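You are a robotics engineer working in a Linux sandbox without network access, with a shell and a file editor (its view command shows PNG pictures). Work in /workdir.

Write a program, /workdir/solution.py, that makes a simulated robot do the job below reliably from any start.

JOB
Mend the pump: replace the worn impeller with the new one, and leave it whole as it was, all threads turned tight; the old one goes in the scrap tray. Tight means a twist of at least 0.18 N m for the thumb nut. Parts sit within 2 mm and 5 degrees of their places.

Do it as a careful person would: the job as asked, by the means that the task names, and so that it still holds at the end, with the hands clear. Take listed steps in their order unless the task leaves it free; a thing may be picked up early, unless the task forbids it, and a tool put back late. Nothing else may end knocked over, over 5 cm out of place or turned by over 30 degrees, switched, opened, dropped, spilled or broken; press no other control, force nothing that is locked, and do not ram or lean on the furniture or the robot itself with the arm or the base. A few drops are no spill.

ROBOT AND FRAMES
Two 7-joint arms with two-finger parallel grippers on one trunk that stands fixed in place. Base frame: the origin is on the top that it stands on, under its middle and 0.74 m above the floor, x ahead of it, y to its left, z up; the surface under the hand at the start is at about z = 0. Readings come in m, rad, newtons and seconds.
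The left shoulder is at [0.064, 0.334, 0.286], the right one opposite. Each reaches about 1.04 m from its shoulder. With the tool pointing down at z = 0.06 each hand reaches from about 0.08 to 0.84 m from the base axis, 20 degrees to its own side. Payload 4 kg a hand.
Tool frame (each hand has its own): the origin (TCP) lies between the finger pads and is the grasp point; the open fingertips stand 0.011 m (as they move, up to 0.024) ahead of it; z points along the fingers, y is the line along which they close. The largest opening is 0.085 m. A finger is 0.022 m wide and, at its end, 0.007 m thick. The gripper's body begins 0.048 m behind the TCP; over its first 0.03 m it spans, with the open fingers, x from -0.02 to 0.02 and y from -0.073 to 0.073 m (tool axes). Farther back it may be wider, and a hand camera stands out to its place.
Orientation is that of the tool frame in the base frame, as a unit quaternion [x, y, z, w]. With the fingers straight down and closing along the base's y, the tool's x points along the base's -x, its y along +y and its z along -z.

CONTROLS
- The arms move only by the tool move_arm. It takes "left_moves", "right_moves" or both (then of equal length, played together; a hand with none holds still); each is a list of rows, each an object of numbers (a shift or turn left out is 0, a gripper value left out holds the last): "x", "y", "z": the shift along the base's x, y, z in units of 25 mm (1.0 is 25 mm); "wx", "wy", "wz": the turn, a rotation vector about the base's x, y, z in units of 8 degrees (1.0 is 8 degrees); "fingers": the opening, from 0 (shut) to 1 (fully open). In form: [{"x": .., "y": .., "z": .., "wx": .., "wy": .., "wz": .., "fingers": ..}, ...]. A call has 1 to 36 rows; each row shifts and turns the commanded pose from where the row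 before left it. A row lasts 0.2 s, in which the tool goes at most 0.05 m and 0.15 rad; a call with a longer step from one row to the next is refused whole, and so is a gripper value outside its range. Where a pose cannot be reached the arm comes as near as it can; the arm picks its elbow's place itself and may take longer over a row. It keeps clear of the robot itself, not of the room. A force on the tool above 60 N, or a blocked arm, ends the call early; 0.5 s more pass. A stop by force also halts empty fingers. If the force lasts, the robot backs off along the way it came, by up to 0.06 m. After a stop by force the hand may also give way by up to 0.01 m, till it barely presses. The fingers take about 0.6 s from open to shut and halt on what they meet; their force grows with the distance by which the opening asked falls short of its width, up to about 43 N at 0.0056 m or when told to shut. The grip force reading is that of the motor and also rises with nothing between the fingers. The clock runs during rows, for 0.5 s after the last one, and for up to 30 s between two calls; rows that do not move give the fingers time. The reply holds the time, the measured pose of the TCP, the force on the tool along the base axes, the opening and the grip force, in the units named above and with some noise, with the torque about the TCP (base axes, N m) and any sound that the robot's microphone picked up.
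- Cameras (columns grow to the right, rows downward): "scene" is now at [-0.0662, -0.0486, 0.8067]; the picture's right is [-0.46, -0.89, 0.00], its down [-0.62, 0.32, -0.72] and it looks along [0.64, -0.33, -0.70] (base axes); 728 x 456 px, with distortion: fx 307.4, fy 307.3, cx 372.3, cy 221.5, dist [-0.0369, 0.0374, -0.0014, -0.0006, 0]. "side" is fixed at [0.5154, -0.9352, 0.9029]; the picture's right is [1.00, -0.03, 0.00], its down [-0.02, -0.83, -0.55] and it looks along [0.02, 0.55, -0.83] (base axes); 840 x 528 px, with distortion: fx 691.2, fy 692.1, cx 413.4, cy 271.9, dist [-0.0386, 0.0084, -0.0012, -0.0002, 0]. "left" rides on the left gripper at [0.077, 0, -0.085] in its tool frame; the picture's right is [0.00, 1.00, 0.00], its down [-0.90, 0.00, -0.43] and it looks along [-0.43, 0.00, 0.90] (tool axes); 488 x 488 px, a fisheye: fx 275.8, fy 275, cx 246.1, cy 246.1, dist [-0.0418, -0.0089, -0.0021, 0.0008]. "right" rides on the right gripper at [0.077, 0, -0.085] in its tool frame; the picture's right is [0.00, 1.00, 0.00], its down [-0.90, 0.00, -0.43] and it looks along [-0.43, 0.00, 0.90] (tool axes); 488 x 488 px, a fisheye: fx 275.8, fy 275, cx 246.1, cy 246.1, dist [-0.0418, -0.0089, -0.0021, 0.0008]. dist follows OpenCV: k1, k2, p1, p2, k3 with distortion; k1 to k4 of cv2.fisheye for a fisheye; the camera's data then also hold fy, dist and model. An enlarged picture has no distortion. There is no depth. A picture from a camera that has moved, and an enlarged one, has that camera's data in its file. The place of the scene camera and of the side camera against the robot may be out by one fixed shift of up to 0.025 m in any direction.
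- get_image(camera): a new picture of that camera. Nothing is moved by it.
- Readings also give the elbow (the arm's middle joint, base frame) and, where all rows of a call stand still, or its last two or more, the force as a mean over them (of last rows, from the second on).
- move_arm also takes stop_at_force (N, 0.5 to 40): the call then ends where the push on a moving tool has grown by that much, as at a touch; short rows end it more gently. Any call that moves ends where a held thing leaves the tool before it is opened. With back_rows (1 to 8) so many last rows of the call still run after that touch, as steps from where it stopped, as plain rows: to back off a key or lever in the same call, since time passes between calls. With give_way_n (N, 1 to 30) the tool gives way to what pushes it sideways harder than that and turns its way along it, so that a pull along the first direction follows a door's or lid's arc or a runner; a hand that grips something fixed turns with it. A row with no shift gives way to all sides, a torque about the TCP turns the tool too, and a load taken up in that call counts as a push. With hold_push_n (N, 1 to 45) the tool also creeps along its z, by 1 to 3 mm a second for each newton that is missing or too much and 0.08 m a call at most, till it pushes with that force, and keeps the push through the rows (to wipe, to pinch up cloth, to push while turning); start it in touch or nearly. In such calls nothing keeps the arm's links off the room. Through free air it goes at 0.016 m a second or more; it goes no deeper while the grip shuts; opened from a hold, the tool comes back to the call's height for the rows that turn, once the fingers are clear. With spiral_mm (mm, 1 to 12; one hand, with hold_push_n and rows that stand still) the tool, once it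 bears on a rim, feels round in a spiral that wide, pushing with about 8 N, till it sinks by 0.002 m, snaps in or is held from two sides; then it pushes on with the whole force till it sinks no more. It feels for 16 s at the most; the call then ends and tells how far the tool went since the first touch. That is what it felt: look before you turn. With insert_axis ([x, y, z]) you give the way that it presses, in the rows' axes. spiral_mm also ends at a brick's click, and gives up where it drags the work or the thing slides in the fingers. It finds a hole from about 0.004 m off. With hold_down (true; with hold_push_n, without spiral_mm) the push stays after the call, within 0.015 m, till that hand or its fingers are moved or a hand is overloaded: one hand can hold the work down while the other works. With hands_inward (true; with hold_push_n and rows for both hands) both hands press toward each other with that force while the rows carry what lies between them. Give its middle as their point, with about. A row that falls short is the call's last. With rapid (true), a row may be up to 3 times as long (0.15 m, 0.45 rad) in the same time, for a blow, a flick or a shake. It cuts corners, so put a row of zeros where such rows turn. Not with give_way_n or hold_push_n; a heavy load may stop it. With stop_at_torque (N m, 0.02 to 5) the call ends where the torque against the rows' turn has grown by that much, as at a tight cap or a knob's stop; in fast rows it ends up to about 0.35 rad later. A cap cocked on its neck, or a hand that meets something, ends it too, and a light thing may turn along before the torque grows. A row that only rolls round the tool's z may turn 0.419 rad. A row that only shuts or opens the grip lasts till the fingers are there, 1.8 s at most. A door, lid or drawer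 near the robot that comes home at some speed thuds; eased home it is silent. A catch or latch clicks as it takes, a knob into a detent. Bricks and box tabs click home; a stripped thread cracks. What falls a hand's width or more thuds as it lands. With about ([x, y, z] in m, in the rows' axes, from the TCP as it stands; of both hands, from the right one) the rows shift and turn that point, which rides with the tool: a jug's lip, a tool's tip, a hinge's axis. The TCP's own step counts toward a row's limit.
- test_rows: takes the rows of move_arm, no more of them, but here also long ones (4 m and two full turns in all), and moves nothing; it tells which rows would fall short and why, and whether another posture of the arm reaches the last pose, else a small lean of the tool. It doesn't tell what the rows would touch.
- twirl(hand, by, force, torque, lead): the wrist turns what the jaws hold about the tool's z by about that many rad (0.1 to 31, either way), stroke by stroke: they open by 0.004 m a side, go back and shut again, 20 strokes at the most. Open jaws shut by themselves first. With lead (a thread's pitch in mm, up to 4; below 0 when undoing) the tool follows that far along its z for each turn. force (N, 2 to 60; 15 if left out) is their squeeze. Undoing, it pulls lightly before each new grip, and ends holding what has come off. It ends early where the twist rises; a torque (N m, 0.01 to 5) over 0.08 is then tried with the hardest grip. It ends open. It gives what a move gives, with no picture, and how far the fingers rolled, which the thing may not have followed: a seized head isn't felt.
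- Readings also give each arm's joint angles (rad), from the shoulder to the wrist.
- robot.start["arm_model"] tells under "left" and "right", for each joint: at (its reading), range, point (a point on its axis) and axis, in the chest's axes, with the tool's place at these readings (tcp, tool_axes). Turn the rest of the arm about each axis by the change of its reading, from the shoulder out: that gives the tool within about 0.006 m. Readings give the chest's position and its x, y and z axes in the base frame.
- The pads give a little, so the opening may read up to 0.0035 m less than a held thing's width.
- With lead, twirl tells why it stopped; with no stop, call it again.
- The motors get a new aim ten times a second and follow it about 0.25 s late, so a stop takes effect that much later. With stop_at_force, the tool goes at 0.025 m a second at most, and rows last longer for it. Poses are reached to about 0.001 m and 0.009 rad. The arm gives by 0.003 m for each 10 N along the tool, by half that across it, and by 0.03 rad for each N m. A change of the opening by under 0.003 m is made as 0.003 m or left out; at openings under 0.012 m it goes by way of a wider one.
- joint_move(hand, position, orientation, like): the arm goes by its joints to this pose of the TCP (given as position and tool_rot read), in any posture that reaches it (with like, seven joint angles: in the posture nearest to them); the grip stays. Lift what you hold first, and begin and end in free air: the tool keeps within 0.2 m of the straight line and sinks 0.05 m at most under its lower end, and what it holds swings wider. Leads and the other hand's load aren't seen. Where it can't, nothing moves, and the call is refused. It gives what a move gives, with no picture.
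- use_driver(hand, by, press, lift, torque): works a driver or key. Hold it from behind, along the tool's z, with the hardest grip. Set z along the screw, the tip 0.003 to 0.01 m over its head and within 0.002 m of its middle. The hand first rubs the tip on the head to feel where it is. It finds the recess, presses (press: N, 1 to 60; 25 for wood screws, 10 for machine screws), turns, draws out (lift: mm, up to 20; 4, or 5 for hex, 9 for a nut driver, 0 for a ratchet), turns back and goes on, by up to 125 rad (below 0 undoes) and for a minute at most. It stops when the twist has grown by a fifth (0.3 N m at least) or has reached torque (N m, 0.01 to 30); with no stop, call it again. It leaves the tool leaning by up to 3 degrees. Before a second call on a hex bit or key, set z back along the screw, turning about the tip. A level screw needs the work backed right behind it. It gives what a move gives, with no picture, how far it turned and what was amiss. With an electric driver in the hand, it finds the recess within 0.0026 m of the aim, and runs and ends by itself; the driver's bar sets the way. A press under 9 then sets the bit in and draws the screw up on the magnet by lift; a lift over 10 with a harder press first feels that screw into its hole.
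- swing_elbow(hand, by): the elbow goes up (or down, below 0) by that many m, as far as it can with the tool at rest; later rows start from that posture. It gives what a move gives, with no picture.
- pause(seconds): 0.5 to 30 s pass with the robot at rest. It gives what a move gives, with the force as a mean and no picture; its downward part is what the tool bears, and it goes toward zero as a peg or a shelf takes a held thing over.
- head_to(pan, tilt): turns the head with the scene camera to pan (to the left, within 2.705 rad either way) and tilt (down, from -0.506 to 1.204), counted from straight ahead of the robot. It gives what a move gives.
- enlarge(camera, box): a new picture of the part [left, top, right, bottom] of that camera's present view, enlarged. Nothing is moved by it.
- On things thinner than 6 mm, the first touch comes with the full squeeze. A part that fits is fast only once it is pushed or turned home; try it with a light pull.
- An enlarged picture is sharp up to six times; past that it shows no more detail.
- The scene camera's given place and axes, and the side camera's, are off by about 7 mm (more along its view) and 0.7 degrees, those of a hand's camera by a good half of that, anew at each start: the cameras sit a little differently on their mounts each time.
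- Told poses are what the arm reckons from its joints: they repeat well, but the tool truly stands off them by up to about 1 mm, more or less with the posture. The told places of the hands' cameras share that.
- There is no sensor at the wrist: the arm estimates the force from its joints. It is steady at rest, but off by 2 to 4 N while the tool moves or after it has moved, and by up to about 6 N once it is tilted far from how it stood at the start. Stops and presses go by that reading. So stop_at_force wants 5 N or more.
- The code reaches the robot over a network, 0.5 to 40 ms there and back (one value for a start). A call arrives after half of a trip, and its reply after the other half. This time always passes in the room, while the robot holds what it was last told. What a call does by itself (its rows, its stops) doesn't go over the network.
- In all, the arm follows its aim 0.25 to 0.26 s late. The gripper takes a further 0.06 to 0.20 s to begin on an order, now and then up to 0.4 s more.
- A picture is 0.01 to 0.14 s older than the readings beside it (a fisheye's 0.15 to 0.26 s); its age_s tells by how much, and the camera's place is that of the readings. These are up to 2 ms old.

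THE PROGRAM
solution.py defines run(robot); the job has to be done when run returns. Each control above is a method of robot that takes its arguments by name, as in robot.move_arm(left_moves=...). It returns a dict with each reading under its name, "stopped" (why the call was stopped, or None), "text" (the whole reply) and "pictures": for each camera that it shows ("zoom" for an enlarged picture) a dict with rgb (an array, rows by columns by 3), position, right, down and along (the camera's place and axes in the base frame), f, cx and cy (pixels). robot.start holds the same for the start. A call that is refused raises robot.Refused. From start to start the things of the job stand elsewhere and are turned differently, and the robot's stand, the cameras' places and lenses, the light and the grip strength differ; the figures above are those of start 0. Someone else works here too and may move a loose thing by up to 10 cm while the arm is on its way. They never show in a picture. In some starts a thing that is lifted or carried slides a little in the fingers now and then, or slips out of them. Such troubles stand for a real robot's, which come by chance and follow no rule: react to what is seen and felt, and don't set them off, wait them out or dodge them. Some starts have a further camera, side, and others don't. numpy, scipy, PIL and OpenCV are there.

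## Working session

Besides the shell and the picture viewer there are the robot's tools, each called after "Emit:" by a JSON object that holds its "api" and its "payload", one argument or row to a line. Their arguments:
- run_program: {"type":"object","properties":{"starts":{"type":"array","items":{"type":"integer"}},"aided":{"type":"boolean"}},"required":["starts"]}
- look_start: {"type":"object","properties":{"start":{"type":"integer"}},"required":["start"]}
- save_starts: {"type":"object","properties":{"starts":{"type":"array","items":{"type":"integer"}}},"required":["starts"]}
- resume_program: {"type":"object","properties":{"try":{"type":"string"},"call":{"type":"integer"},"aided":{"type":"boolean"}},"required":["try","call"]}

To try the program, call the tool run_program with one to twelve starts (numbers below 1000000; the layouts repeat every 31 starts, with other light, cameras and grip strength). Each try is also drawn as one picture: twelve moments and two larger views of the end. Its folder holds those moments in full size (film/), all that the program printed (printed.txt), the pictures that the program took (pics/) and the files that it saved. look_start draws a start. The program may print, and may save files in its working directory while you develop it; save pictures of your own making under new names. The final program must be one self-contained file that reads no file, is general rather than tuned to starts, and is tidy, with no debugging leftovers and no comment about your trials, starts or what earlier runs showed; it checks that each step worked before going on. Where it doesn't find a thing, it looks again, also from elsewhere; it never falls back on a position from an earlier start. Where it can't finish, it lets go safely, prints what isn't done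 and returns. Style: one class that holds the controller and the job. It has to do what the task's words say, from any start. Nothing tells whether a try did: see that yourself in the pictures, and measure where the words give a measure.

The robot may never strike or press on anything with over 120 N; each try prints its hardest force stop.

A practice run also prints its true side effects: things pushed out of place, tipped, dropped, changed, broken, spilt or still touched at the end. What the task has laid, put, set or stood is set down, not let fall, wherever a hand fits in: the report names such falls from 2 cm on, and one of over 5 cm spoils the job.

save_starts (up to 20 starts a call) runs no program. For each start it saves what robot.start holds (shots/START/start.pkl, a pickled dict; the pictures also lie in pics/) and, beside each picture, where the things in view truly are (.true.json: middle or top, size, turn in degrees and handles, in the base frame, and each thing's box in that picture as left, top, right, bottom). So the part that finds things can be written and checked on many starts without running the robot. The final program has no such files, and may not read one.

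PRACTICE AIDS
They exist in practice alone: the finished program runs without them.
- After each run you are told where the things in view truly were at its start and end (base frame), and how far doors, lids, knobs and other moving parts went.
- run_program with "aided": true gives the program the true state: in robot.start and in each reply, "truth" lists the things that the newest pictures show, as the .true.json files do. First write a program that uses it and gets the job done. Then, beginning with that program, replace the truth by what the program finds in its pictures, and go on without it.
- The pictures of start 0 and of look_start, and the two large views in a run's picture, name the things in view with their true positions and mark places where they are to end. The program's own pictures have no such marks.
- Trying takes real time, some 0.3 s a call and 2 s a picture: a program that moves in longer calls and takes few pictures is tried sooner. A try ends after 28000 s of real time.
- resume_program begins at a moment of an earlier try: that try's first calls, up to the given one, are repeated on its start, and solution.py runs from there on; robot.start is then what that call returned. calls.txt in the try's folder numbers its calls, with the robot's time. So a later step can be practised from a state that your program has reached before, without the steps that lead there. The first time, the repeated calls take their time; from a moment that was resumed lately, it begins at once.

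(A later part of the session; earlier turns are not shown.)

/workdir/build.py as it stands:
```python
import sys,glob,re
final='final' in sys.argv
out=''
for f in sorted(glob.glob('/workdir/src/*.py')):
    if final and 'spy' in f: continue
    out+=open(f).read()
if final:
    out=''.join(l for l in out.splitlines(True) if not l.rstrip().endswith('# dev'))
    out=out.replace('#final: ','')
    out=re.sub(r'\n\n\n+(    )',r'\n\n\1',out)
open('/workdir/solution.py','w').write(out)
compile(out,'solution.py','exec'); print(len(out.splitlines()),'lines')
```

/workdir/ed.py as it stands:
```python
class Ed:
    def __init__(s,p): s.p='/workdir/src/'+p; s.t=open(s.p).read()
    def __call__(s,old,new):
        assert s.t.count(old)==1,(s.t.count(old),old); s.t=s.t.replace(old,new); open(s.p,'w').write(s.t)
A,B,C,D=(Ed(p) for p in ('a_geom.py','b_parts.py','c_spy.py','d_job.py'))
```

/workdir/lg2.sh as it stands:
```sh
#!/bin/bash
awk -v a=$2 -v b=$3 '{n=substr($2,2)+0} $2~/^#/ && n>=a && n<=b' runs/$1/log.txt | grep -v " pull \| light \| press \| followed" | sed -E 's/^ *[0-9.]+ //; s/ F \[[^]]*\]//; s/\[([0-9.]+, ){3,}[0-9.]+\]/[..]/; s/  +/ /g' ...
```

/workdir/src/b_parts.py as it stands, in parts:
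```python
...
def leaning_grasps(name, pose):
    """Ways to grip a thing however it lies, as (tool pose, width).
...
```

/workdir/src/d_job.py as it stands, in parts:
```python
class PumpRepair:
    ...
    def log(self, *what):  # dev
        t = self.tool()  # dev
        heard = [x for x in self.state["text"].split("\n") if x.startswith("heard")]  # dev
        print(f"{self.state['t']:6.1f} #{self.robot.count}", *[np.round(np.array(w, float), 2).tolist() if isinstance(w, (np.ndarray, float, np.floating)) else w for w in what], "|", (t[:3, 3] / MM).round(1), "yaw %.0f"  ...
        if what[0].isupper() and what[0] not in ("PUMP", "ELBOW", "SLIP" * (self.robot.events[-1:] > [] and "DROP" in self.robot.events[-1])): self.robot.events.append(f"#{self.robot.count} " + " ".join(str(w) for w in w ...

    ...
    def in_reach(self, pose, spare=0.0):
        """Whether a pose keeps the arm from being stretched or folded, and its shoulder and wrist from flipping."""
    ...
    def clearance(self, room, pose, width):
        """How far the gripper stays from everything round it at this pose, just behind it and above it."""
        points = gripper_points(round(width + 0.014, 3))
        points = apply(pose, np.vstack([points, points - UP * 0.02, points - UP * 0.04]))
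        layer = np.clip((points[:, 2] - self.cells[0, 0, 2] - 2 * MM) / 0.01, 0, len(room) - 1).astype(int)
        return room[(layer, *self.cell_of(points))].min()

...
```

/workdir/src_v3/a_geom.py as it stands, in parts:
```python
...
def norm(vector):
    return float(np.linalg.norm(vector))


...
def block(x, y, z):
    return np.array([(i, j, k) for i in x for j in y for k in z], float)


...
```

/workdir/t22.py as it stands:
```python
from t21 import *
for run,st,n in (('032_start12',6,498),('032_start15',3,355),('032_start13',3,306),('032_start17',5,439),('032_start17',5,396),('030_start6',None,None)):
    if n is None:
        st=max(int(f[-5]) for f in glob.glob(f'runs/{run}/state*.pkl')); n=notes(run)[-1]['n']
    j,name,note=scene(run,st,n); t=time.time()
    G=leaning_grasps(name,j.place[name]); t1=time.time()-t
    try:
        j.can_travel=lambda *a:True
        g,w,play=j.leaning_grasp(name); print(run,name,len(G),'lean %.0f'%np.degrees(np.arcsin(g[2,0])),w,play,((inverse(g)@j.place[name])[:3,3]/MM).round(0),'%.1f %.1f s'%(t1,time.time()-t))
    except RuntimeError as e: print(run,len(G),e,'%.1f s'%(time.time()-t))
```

View /workdir/v/m.png

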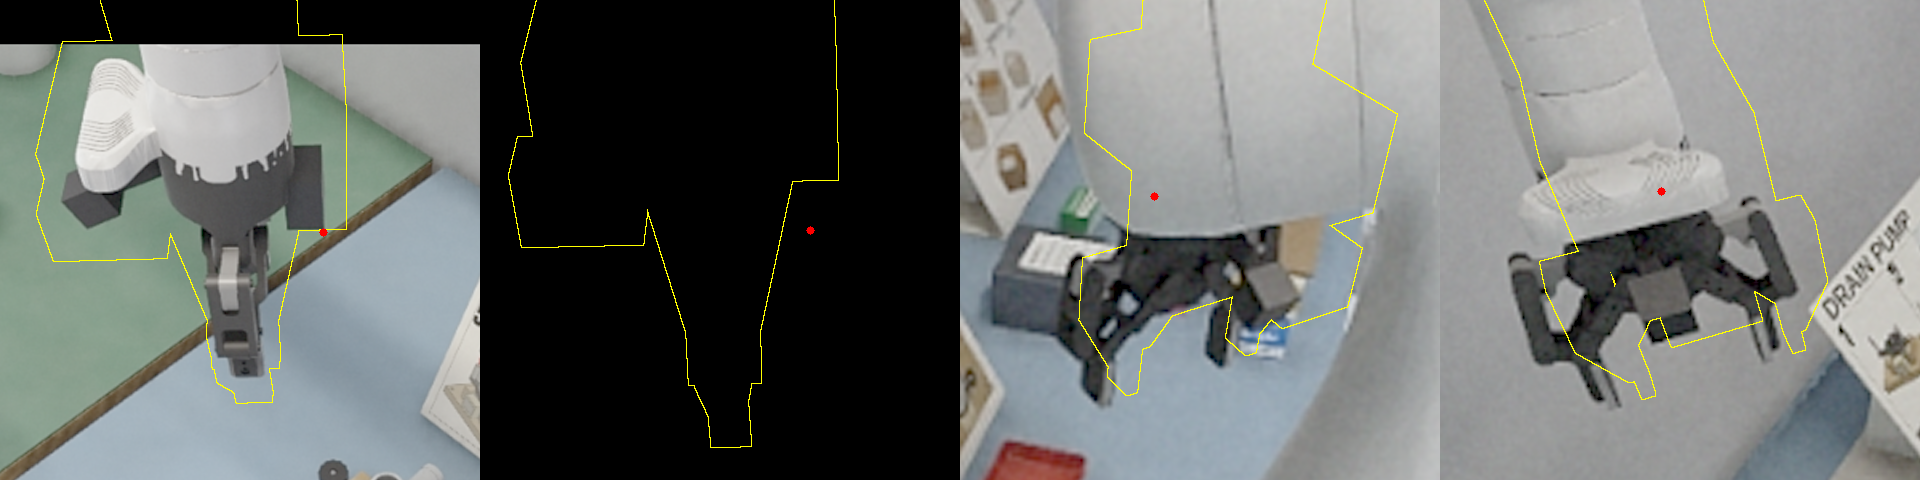

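```bash
cd /workdir && for r in runs/03[0-3]_*; do if grep -q "SLIP worn" $r/log.txt; then echo "$r: $(grep -A12 'SLIP worn' $r/log.txt | grep 'sight worn' | awk '{ if ($0 ~ /\] 0\.[6-9]/) {print; exit} }' | sed -E 's/.*sight worn impeller //; s/\] 0\.[0-9]+.*//; s/  +/ /g') -> $(grep 'sight worn' $r/log.txt | tail -1 | sed -E 's/.*sight worn impeller //; s/\] 0\.[0-9]+.*//; s/  +/ /g') tray $(grep 'hit tray' $r/log.txt | sed -E 's/.*\[\[//; s/\] tilt.*//; s/  +/ /g') picks $(grep -c 'grip worn' $r/log.txt)"; fi; done
```

```text
runs/030_start0: [[142.5 60.9 3.2] tilt 0.3 yaw 1.6 -> [[147.6 66.4 3.4] tilt 0.3 yaw 1.8 tray 168.9 74.7 0.  picks 2
runs/030_start1: [[119.6 50. -0.3] tilt 0.1 yaw 102.5 -> [[167. 4.5 3.9] tilt 0.4 yaw 42.1 tray 188.6 -0.7 -0.  picks 2
runs/030_start6: [[91.8 8.9 20.6] tilt 136.9 yaw -119.0 -> [[91.9 10.3 20.8] tilt 154.4 yaw -113.8 tray 168.9 43.3 0.  picks 1
runs/030_start8: [[278.2 17.8 24.4] tilt 128.4 yaw -119.6 -> [[278.1 18.5 23.9] tilt 128.6 yaw -120.3 tray 239.6 19.7 0.  picks 1
runs/031_start0: [[-0.1 0.2 80.4] tilt 0.4 yaw 1.4 -> [[146.6 67. 3.2] tilt 0.3 yaw 7.5 tray 168.8 74.8 0.  picks 2
runs/031_start10: [[156.3 -47. 3.4] tilt 0.2 yaw -2.2 -> [[156.3 -47. 3.4] tilt 0.2 yaw -2.2 tray 180.6 -47.4 0.  picks 1
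runs/031_start12: [[426.6 84.1 20.2] tilt 128.4 yaw -43.1 -> [[162.5 -7.8 3.8] tilt 0.1 yaw 136.5 tray 184.7 3.5 -0.  picks 2
runs/031_start13: [[-0.2 0.4 80.3] tilt 0.3 yaw -1.5 -> [[192.6 31.6 3.4] tilt 0.3 yaw -1.2 tray 216.1 27.5 0.  picks 2
runs/031_start15: [[415.1 128.2 20.6] tilt 128.4 yaw -161.1 -> [[415.1 128.2 20.6] tilt 128.4 yaw -161.1 tray 227.9 22.8 0.  picks 1
runs/031_start16: [[106.5 -22.3 20.7] tilt 141.7 yaw -123.4 -> [[189.4 37.4 3.3] tilt 0.2 yaw 27.6 tray 208.3 50.5 0.  picks 2
runs/032_start12: [[-0.5 0.1 79.6] tilt 0.3 yaw 5.0 -> [[163. -4.9 3.2] tilt 0.3 yaw 5.0 tray 184.7 3.3 -0.  picks 2
runs/032_start13: [[113.4 7.3 20.5] tilt 128.3 yaw -163.3 -> [[-207.3 -112.5 20.6] tilt 131.3 yaw -18.1 tray 216.1 26.8 0.  picks 2
runs/032_start15: [[250.6 130.8 20.5] tilt 128.0 yaw -19.5 -> [[251.4 131.3 19.3] tilt 128.3 yaw -19.9 tray 227.9 23.2 0.  picks 1
runs/032_start16: [[-0.4 -0.9 94. ] tilt 167.4 yaw 136.9 -> [[188.7 31.8 3.5] tilt 0.3 yaw -109.5 tray 208.3 50.5 0.  picks 3
runs/032_start17: [[ 1.3 5.6 88.9] tilt 40.0 yaw -78.0 -> [[207.8 9.4 3.2] tilt 0.2 yaw -66.3 tray 231.7 12.1 0.  picks 2
runs/032_start18: [[-0.5 0.1 80.5] tilt 0.3 yaw 2.6 -> [[134. 117.2 3.5] tilt 0.3 yaw 3.5 tray 156.9 126. -0.  picks 2
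runs/032_start19: [[201.7 124.2 -0.4] tilt 0.1 yaw 91.9 -> [[181.5 -2.2 3. ] tilt 0.1 yaw 133.9 tray 200.4 11.5 0.  picks 2
runs/033_start12: [[139.5 98.3 20.4] tilt 128.2 yaw -47.4 -> [[163.7 -5.9 24.3] tilt 128.1 yaw 48.5 tray 184.7 3.6 -0.  picks 2
runs/033_start13: [[ 0.2 0.1 80.3] tilt 0.3 yaw -2.7 -> [[192.3 29.9 3.3] tilt 0.3 yaw -4.7 tray 216.2 26.5 0.  picks 2
runs/033_start16: [[-0.4 0.2 80.3] tilt 0.3 yaw -4.5 -> [[189.4 37.8 3.6] tilt 0.3 yaw -4.7 tray 208.2 50.9 0.  picks 2
runs/033_start24: [[ 256. -130.6 -0.2] tilt 0.1 yaw 111.2 -> [[ 127.2 -117.1 3.7] tilt 0.2 yaw -128.8 tray 141.5 -94.1 -0.  picks 2
runs/033_start25: [[ 95.2 -11.7 9.6] tilt 34.5 yaw 157.1 -> [[220.9 5.2 3.5] tilt 0.2 yaw -116.8 tray 243.6 15.1 -0.  picks 2
runs/033_start26: [[ 12. 144.3 20.6] tilt 128.5 yaw -172.9 -> [[172.7 41.1 25.1] tilt 174.3 yaw 139.2 tray 196.2 55.6 0.  picks 2
```

```bash
cd /workdir && cat > /tmp/e6.py <<'EOF'
import sys; sys.path.insert(0,'/workdir')
from ed import *
B('''               block((40, 105), (-22, 22), (-125, -89)), block((-65, 85), (-45, 45), (-185, -130))]''',
'''               block((40, 105), (-22, 22), (-125, -89)), block((-62, -30), (-20, 20), (-130, -83)),
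               block((-65, 85), (-50, 50), (-185, -130))]''')
D('''        self.place = {}
''','''        self.place, self.missed = {}, []
''')
D('''    def straight_grasp(self, name):
''','''    def has_missed(self, grasp):
        """Whether a grip much like this one has just failed."""
        return any(norm(shift) < 0.015 and norm(turning) < 0.3
                   for shift, turning in (between(grasp, failed) for failed in self.missed))

    def straight_grasp(self, name):
''')
D('''        gaps = np.array([self.clearance(room, grasp, kind["width"]) for grasp in grasps])
''','''        gaps = np.array([self.clearance(room, grasp, kind["width"]) * (not self.has_missed(grasp)) for grasp in grasps])
''')
D('''        options = [(grasp, width) for grasp, width in leaning_grasps(name, self.place[name]) if self.in_reach(grasp)]
''','''        options = [(grasp, width) for grasp, width in leaning_grasps(name, self.place[name])
                   if self.in_reach(grasp) and not self.has_missed(grasp)]
''')
D('''        for _ in range(12):
            before, grasp''','''        self.missed = []
        for _ in range(12):
            before, grasp''')
D('''        self.log("MISSED", name)  # dev
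''','''        self.log("MISSED", name)  # dev
        self.missed.append(grasp)
''')
EOF
python3 /tmp/e6.py && python3 build.py && sed -i 's/    if .span. in j.__dict__.*/    j.missed=[]/' dev.py && python3 t22.py && ./lg2.sh 033_start16 327 470 130 | grep -v "ELBOW\|test\|under\|find\|grasp" 
```

```text
1704 lines
032_start12 first nut 824 lean 18 0.025500000000000002 0.012 [-4.  0. 18.] 0.2 0.8 s
032_start15 1586 the worn impeller lies where the fingers cannot get at it 2.2 s
032_start13 worn impeller 1572 lean 0 0.04 0.012 [-8.  0. 10.] 0.9 2.2 s
032_start17 housing 453 lean 0 0.058 0.012 [-4.  0.  1.] 1.3 3.9 s
032_start17 housing 452 lean 0 0.058 0.012 [-4.  0.  1.] 1.3 2.9 s
030_start6 worn impeller 2450 lean 0 0.04 0.006 [-4. -0. 18.] 1.4 15.0 s
#327 DROP new impeller | [ 521.6 -454.4 157.4] yaw 45 w 13.9 j7 -1.531 el [ 0.32 -0.25 0.6 ] 
#327 . | [ 521.9 -453.6 141.7] yaw 45 w 0.0 j7 -1.529 el [ 0.33 -0.25 0.6 ] the held thing left the tool
#327 SLIP new impeller [[ -0.3 -0.3 102.7] tilt 0.3 yaw 133.0] | [ 521.9 -453.6 141.7] yaw 45 w 0.0 j7 -1.529 el [ 0.33 -0.25 0.6 
#331 sight new impeller [[ 0.9 -10.3 88.6] tilt 0.1 yaw 157.5] 0.0 [0.0, 0.0] | [ 521.7 -453.4 171.5] yaw 45 w 24.7 j7 -1.562 el [
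#331 FIND new impeller | [ 521.7 -453.4 171.5] yaw 45 w 24.7 j7 -1.562 el [ 0.32 -0.25 0.61] 
#337 sight new impeller [[102.7 -73.5 20.5] tilt 128.2 yaw -39.0] 0.82 [..] | [ 522.3 -453.8 270.8] yaw 45 w 85.2 j7 -1.637 el [ 0
#339 sight second nut [[152.9 -79.2 -0. ] tilt 0.0 yaw -31.3] 0.9 [0.9] | [ 522.3 -453.8 270.8] yaw 45 w 85.2 j7 -1.637 el [ 0.28 
#345 sight new impeller [[102.5 -73.3 20.2] tilt 128.3 yaw 51.1] 0.89 [..] | [ 535.4 -571.9 153.2] yaw 45 w 85.2 j7 -1.375 el [ 0.
#347 LEANING new impeller 0.04 -18.0 12.0 1944 | [ 535.4 -571.9 153.2] yaw 45 w 85.2 j7 -1.375 el [ 0.37 -0.33 0.57] 
#354 grip new impeller | [ 548.1 -581.7 39.9] yaw -60 w 7.2 j7 1.403 el [ 0.27 -0.6 0.53] 
#355 MISSED new impeller | [ 548.1 -581.5 39.9] yaw -60 w 52.1 j7 1.393 el [ 0.27 -0.6 0.53] 
#364 sight new impeller [[ 95.3 -76.3 19.9] tilt 128.3 yaw 164.8] 0.92 [..] | [ 536.1 -572.1 152.8] yaw 45 w 85.2 j7 -1.866 el [ 0
#366 LEANING new impeller 0.04 -9.0 3.0 1944 | [ 536.1 -572.1 152.8] yaw 45 w 85.2 j7 -1.866 el [ 0.29 -0.45 0.62] 
#374 . | [ 540.4 -578.3 34. ] yaw -35 w 0.0 j7 2.676 el [ 0.3 -0.51 0.58] stopped in row 1 (right hand): the held thing left the t
#374 grip new impeller | [ 540.4 -578.3 34. ] yaw -35 w 0.0 j7 2.676 el [ 0.3 -0.51 0.58] stopped in row 1 (right hand): the held 
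#375 MISSED new impeller | [ 540.3 -578.1 33.8] yaw -35 w 52.3 j7 2.676 el [ 0.3 -0.51 0.58] 
#384 sight new impeller [[ 90.5 -80.7 19.9] tilt 130.1 yaw -72.1] 0.0 [0.0, 0.0] | [ 526.5 -572.6 152.3] yaw 45 w 85.2 j7 -1.642 e
#384 FIND new impeller | [ 526.5 -572.6 152.3] yaw 45 w 85.2 j7 -1.642 el [ 0.32 -0.4 0.61] 
#390 sight new impeller [[ 28.9 -100. 20.4] tilt 128.1 yaw 138.4] 0.83 [..] | [ 536.3 -575.3 269.9] yaw 45 w 85.2 j7 -1.693 el [ 0
#396 sight new impeller [[ 29. -99.9 20.3] tilt 128.3 yaw 138.3] 0.92 [..] | [ 479.4 -551.5 152.3] yaw 45 w 85.2 j7 -1.62 el [ 0.2
#398 LEANING new impeller 0.04 -18.0 12.0 1944 | [ 479.4 -551.5 152.3] yaw 45 w 85.2 j7 -1.62 el [ 0.28 -0.38 0.64] 
#405 grip new impeller | [ 476.4 -552.1 40. ] yaw 119 w 39.1 j7 -0.745 el [ 0.28 -0.6 0.53] 
#413 SLID new impeller | [ 358.7 -400.9 131.5] yaw 105 w 39.1 j7 -1.009 el [ 0.17 -0.5 0.66] 
#413 held new impeller [-2.16, 0.0, 21.09] -> [-4.68, 0.57, 25.47] [54.48, -14.0] 0.49 | [ 358.7 -400.9 131.5] yaw 105 w 39.1 j7 -
#417 touch [0.17, 0.11, -3.33] | [ 357. -403.8 39.9] yaw 105 w 39.1 j7 -1.026 el [ 0.24 -0.54 0.61] stopped in row 14 (right hand)
#421 sight new impeller [[-160.8 -77.9 20.1] tilt 129.3 yaw 124.7] 0.96 [..] | [ 360.9 -417.2 83. ] yaw 105 w 51.1 j7 -0.981 el [ 
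#428 sight new impeller [[-160.4 -77.7 20. ] tilt 128.3 yaw 123.6] 0.89 [..] | [ 359.6 -403.2 152.2] yaw 45 w 85.2 j7 -2.077 el [ 
#430 LEANING new impeller 0.04 -36.0 12.0 1944 | [ 359.6 -403.2 152.2] yaw 45 w 85.2 j7 -2.077 el [ 0.16 -0.35 0.69] 
#437 grip new impeller | [ 360.4 -403.2 31.6] yaw 124 w 39.6 j7 -0.801 el [ 0.26 -0.62 0.52] 
#446 held new impeller [-1.3, -0.0, 15.26] -> [-3.26, 0.37, 15.13] [57.24, -0.01] 0.94 | [ 363.9 -396.5 113.8] yaw -75 w 39.6 j7 1
#450 touch [0.68, -1.04, -1.99] | [ 363.8 -396.2 22. ] yaw -75 w 39.6 j7 1.524 el [ 0.13 -0.73 0.2 ] stopped in row 14 (right hand
#454 sight new impeller [[-161.7 -68.4 -0.5] tilt 0.3 yaw -77.4] 0.98 [0.98] | [ 373. -430.7 48.6] yaw -75 w 51.6 j7 1.578 el [ 0.
#462 sight new impeller [[-163.1 -70.1 -0.5] tilt 0.3 yaw 42.3] 0.0 [0.0, 0.0] | [ 358.7 -387.3 84.6] yaw 45 w 28.3 j7 -1.093 el [
#462 FIND new impeller | [ 358.7 -387.3 84.6] yaw 45 w 28.3 j7 -1.093 el [ 0.28 -0.16 0.6 ] 
#468 sight new impeller [[-208.8 -2.5 -0. ] tilt 0.2 yaw 103.2] 0.91 [0.91] | [ 359.2 -387.3 270.3] yaw 45 w 85.2 j7 -1.496 el [ 0
```

```bash
cd /workdir && cat drops.json && cat build.py && ls && wc -l src/*.py solution.py
```

```text
{"per_step":1,"rate":0.035,"parts":["nut","housing","impeller"]}
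import sys,glob,re
final='final' in sys.argv
out=''
for f in sorted(glob.glob('/workdir/src/*.py')):
    if final and 'spy' in f: continue
    out+=open(f).read()
if final:
    out=''.join(l for l in out.splitlines(True) if not l.rstrip().endswith('# dev'))
    out=out.replace('#final: ','')
    out=re.sub(r'\n\n\n+(    )',r'\n\n\1',out)
open('/workdir/solution.py','w').write(out)
compile(out,'solution.py','exec'); print(len(out.splitlines()),'lines')
a_geom_dimfit.py
base.py
build.py
cam.py
dev.py
dimfit.py
dims.json
drops.json
ed.py
exp_head.py
lg.sh
lg2.sh
lst.py
mm.py
models_dev.py
mont.py
pics
resume.txt
runs
shots
solution.py
src
src_v1
src_v2
src_v3
start0
t1.py
t10.py
t11.py
t12.py
t13.py
t14.py
t15.py
t16.py
t17.py
t18.py
t19.py
t2.py
t20.py
t21.py
t22.py
t23.py
t3.py
t4.py
t5.py
t6.py
t7.py
t8.py
t9.py
tr.sh
v
   482 src/a_geom.py
   199 src/b_parts.py
    76 src/c_spy.py
   947 src/d_job.py
  1704 solution.py
  3408 total
```

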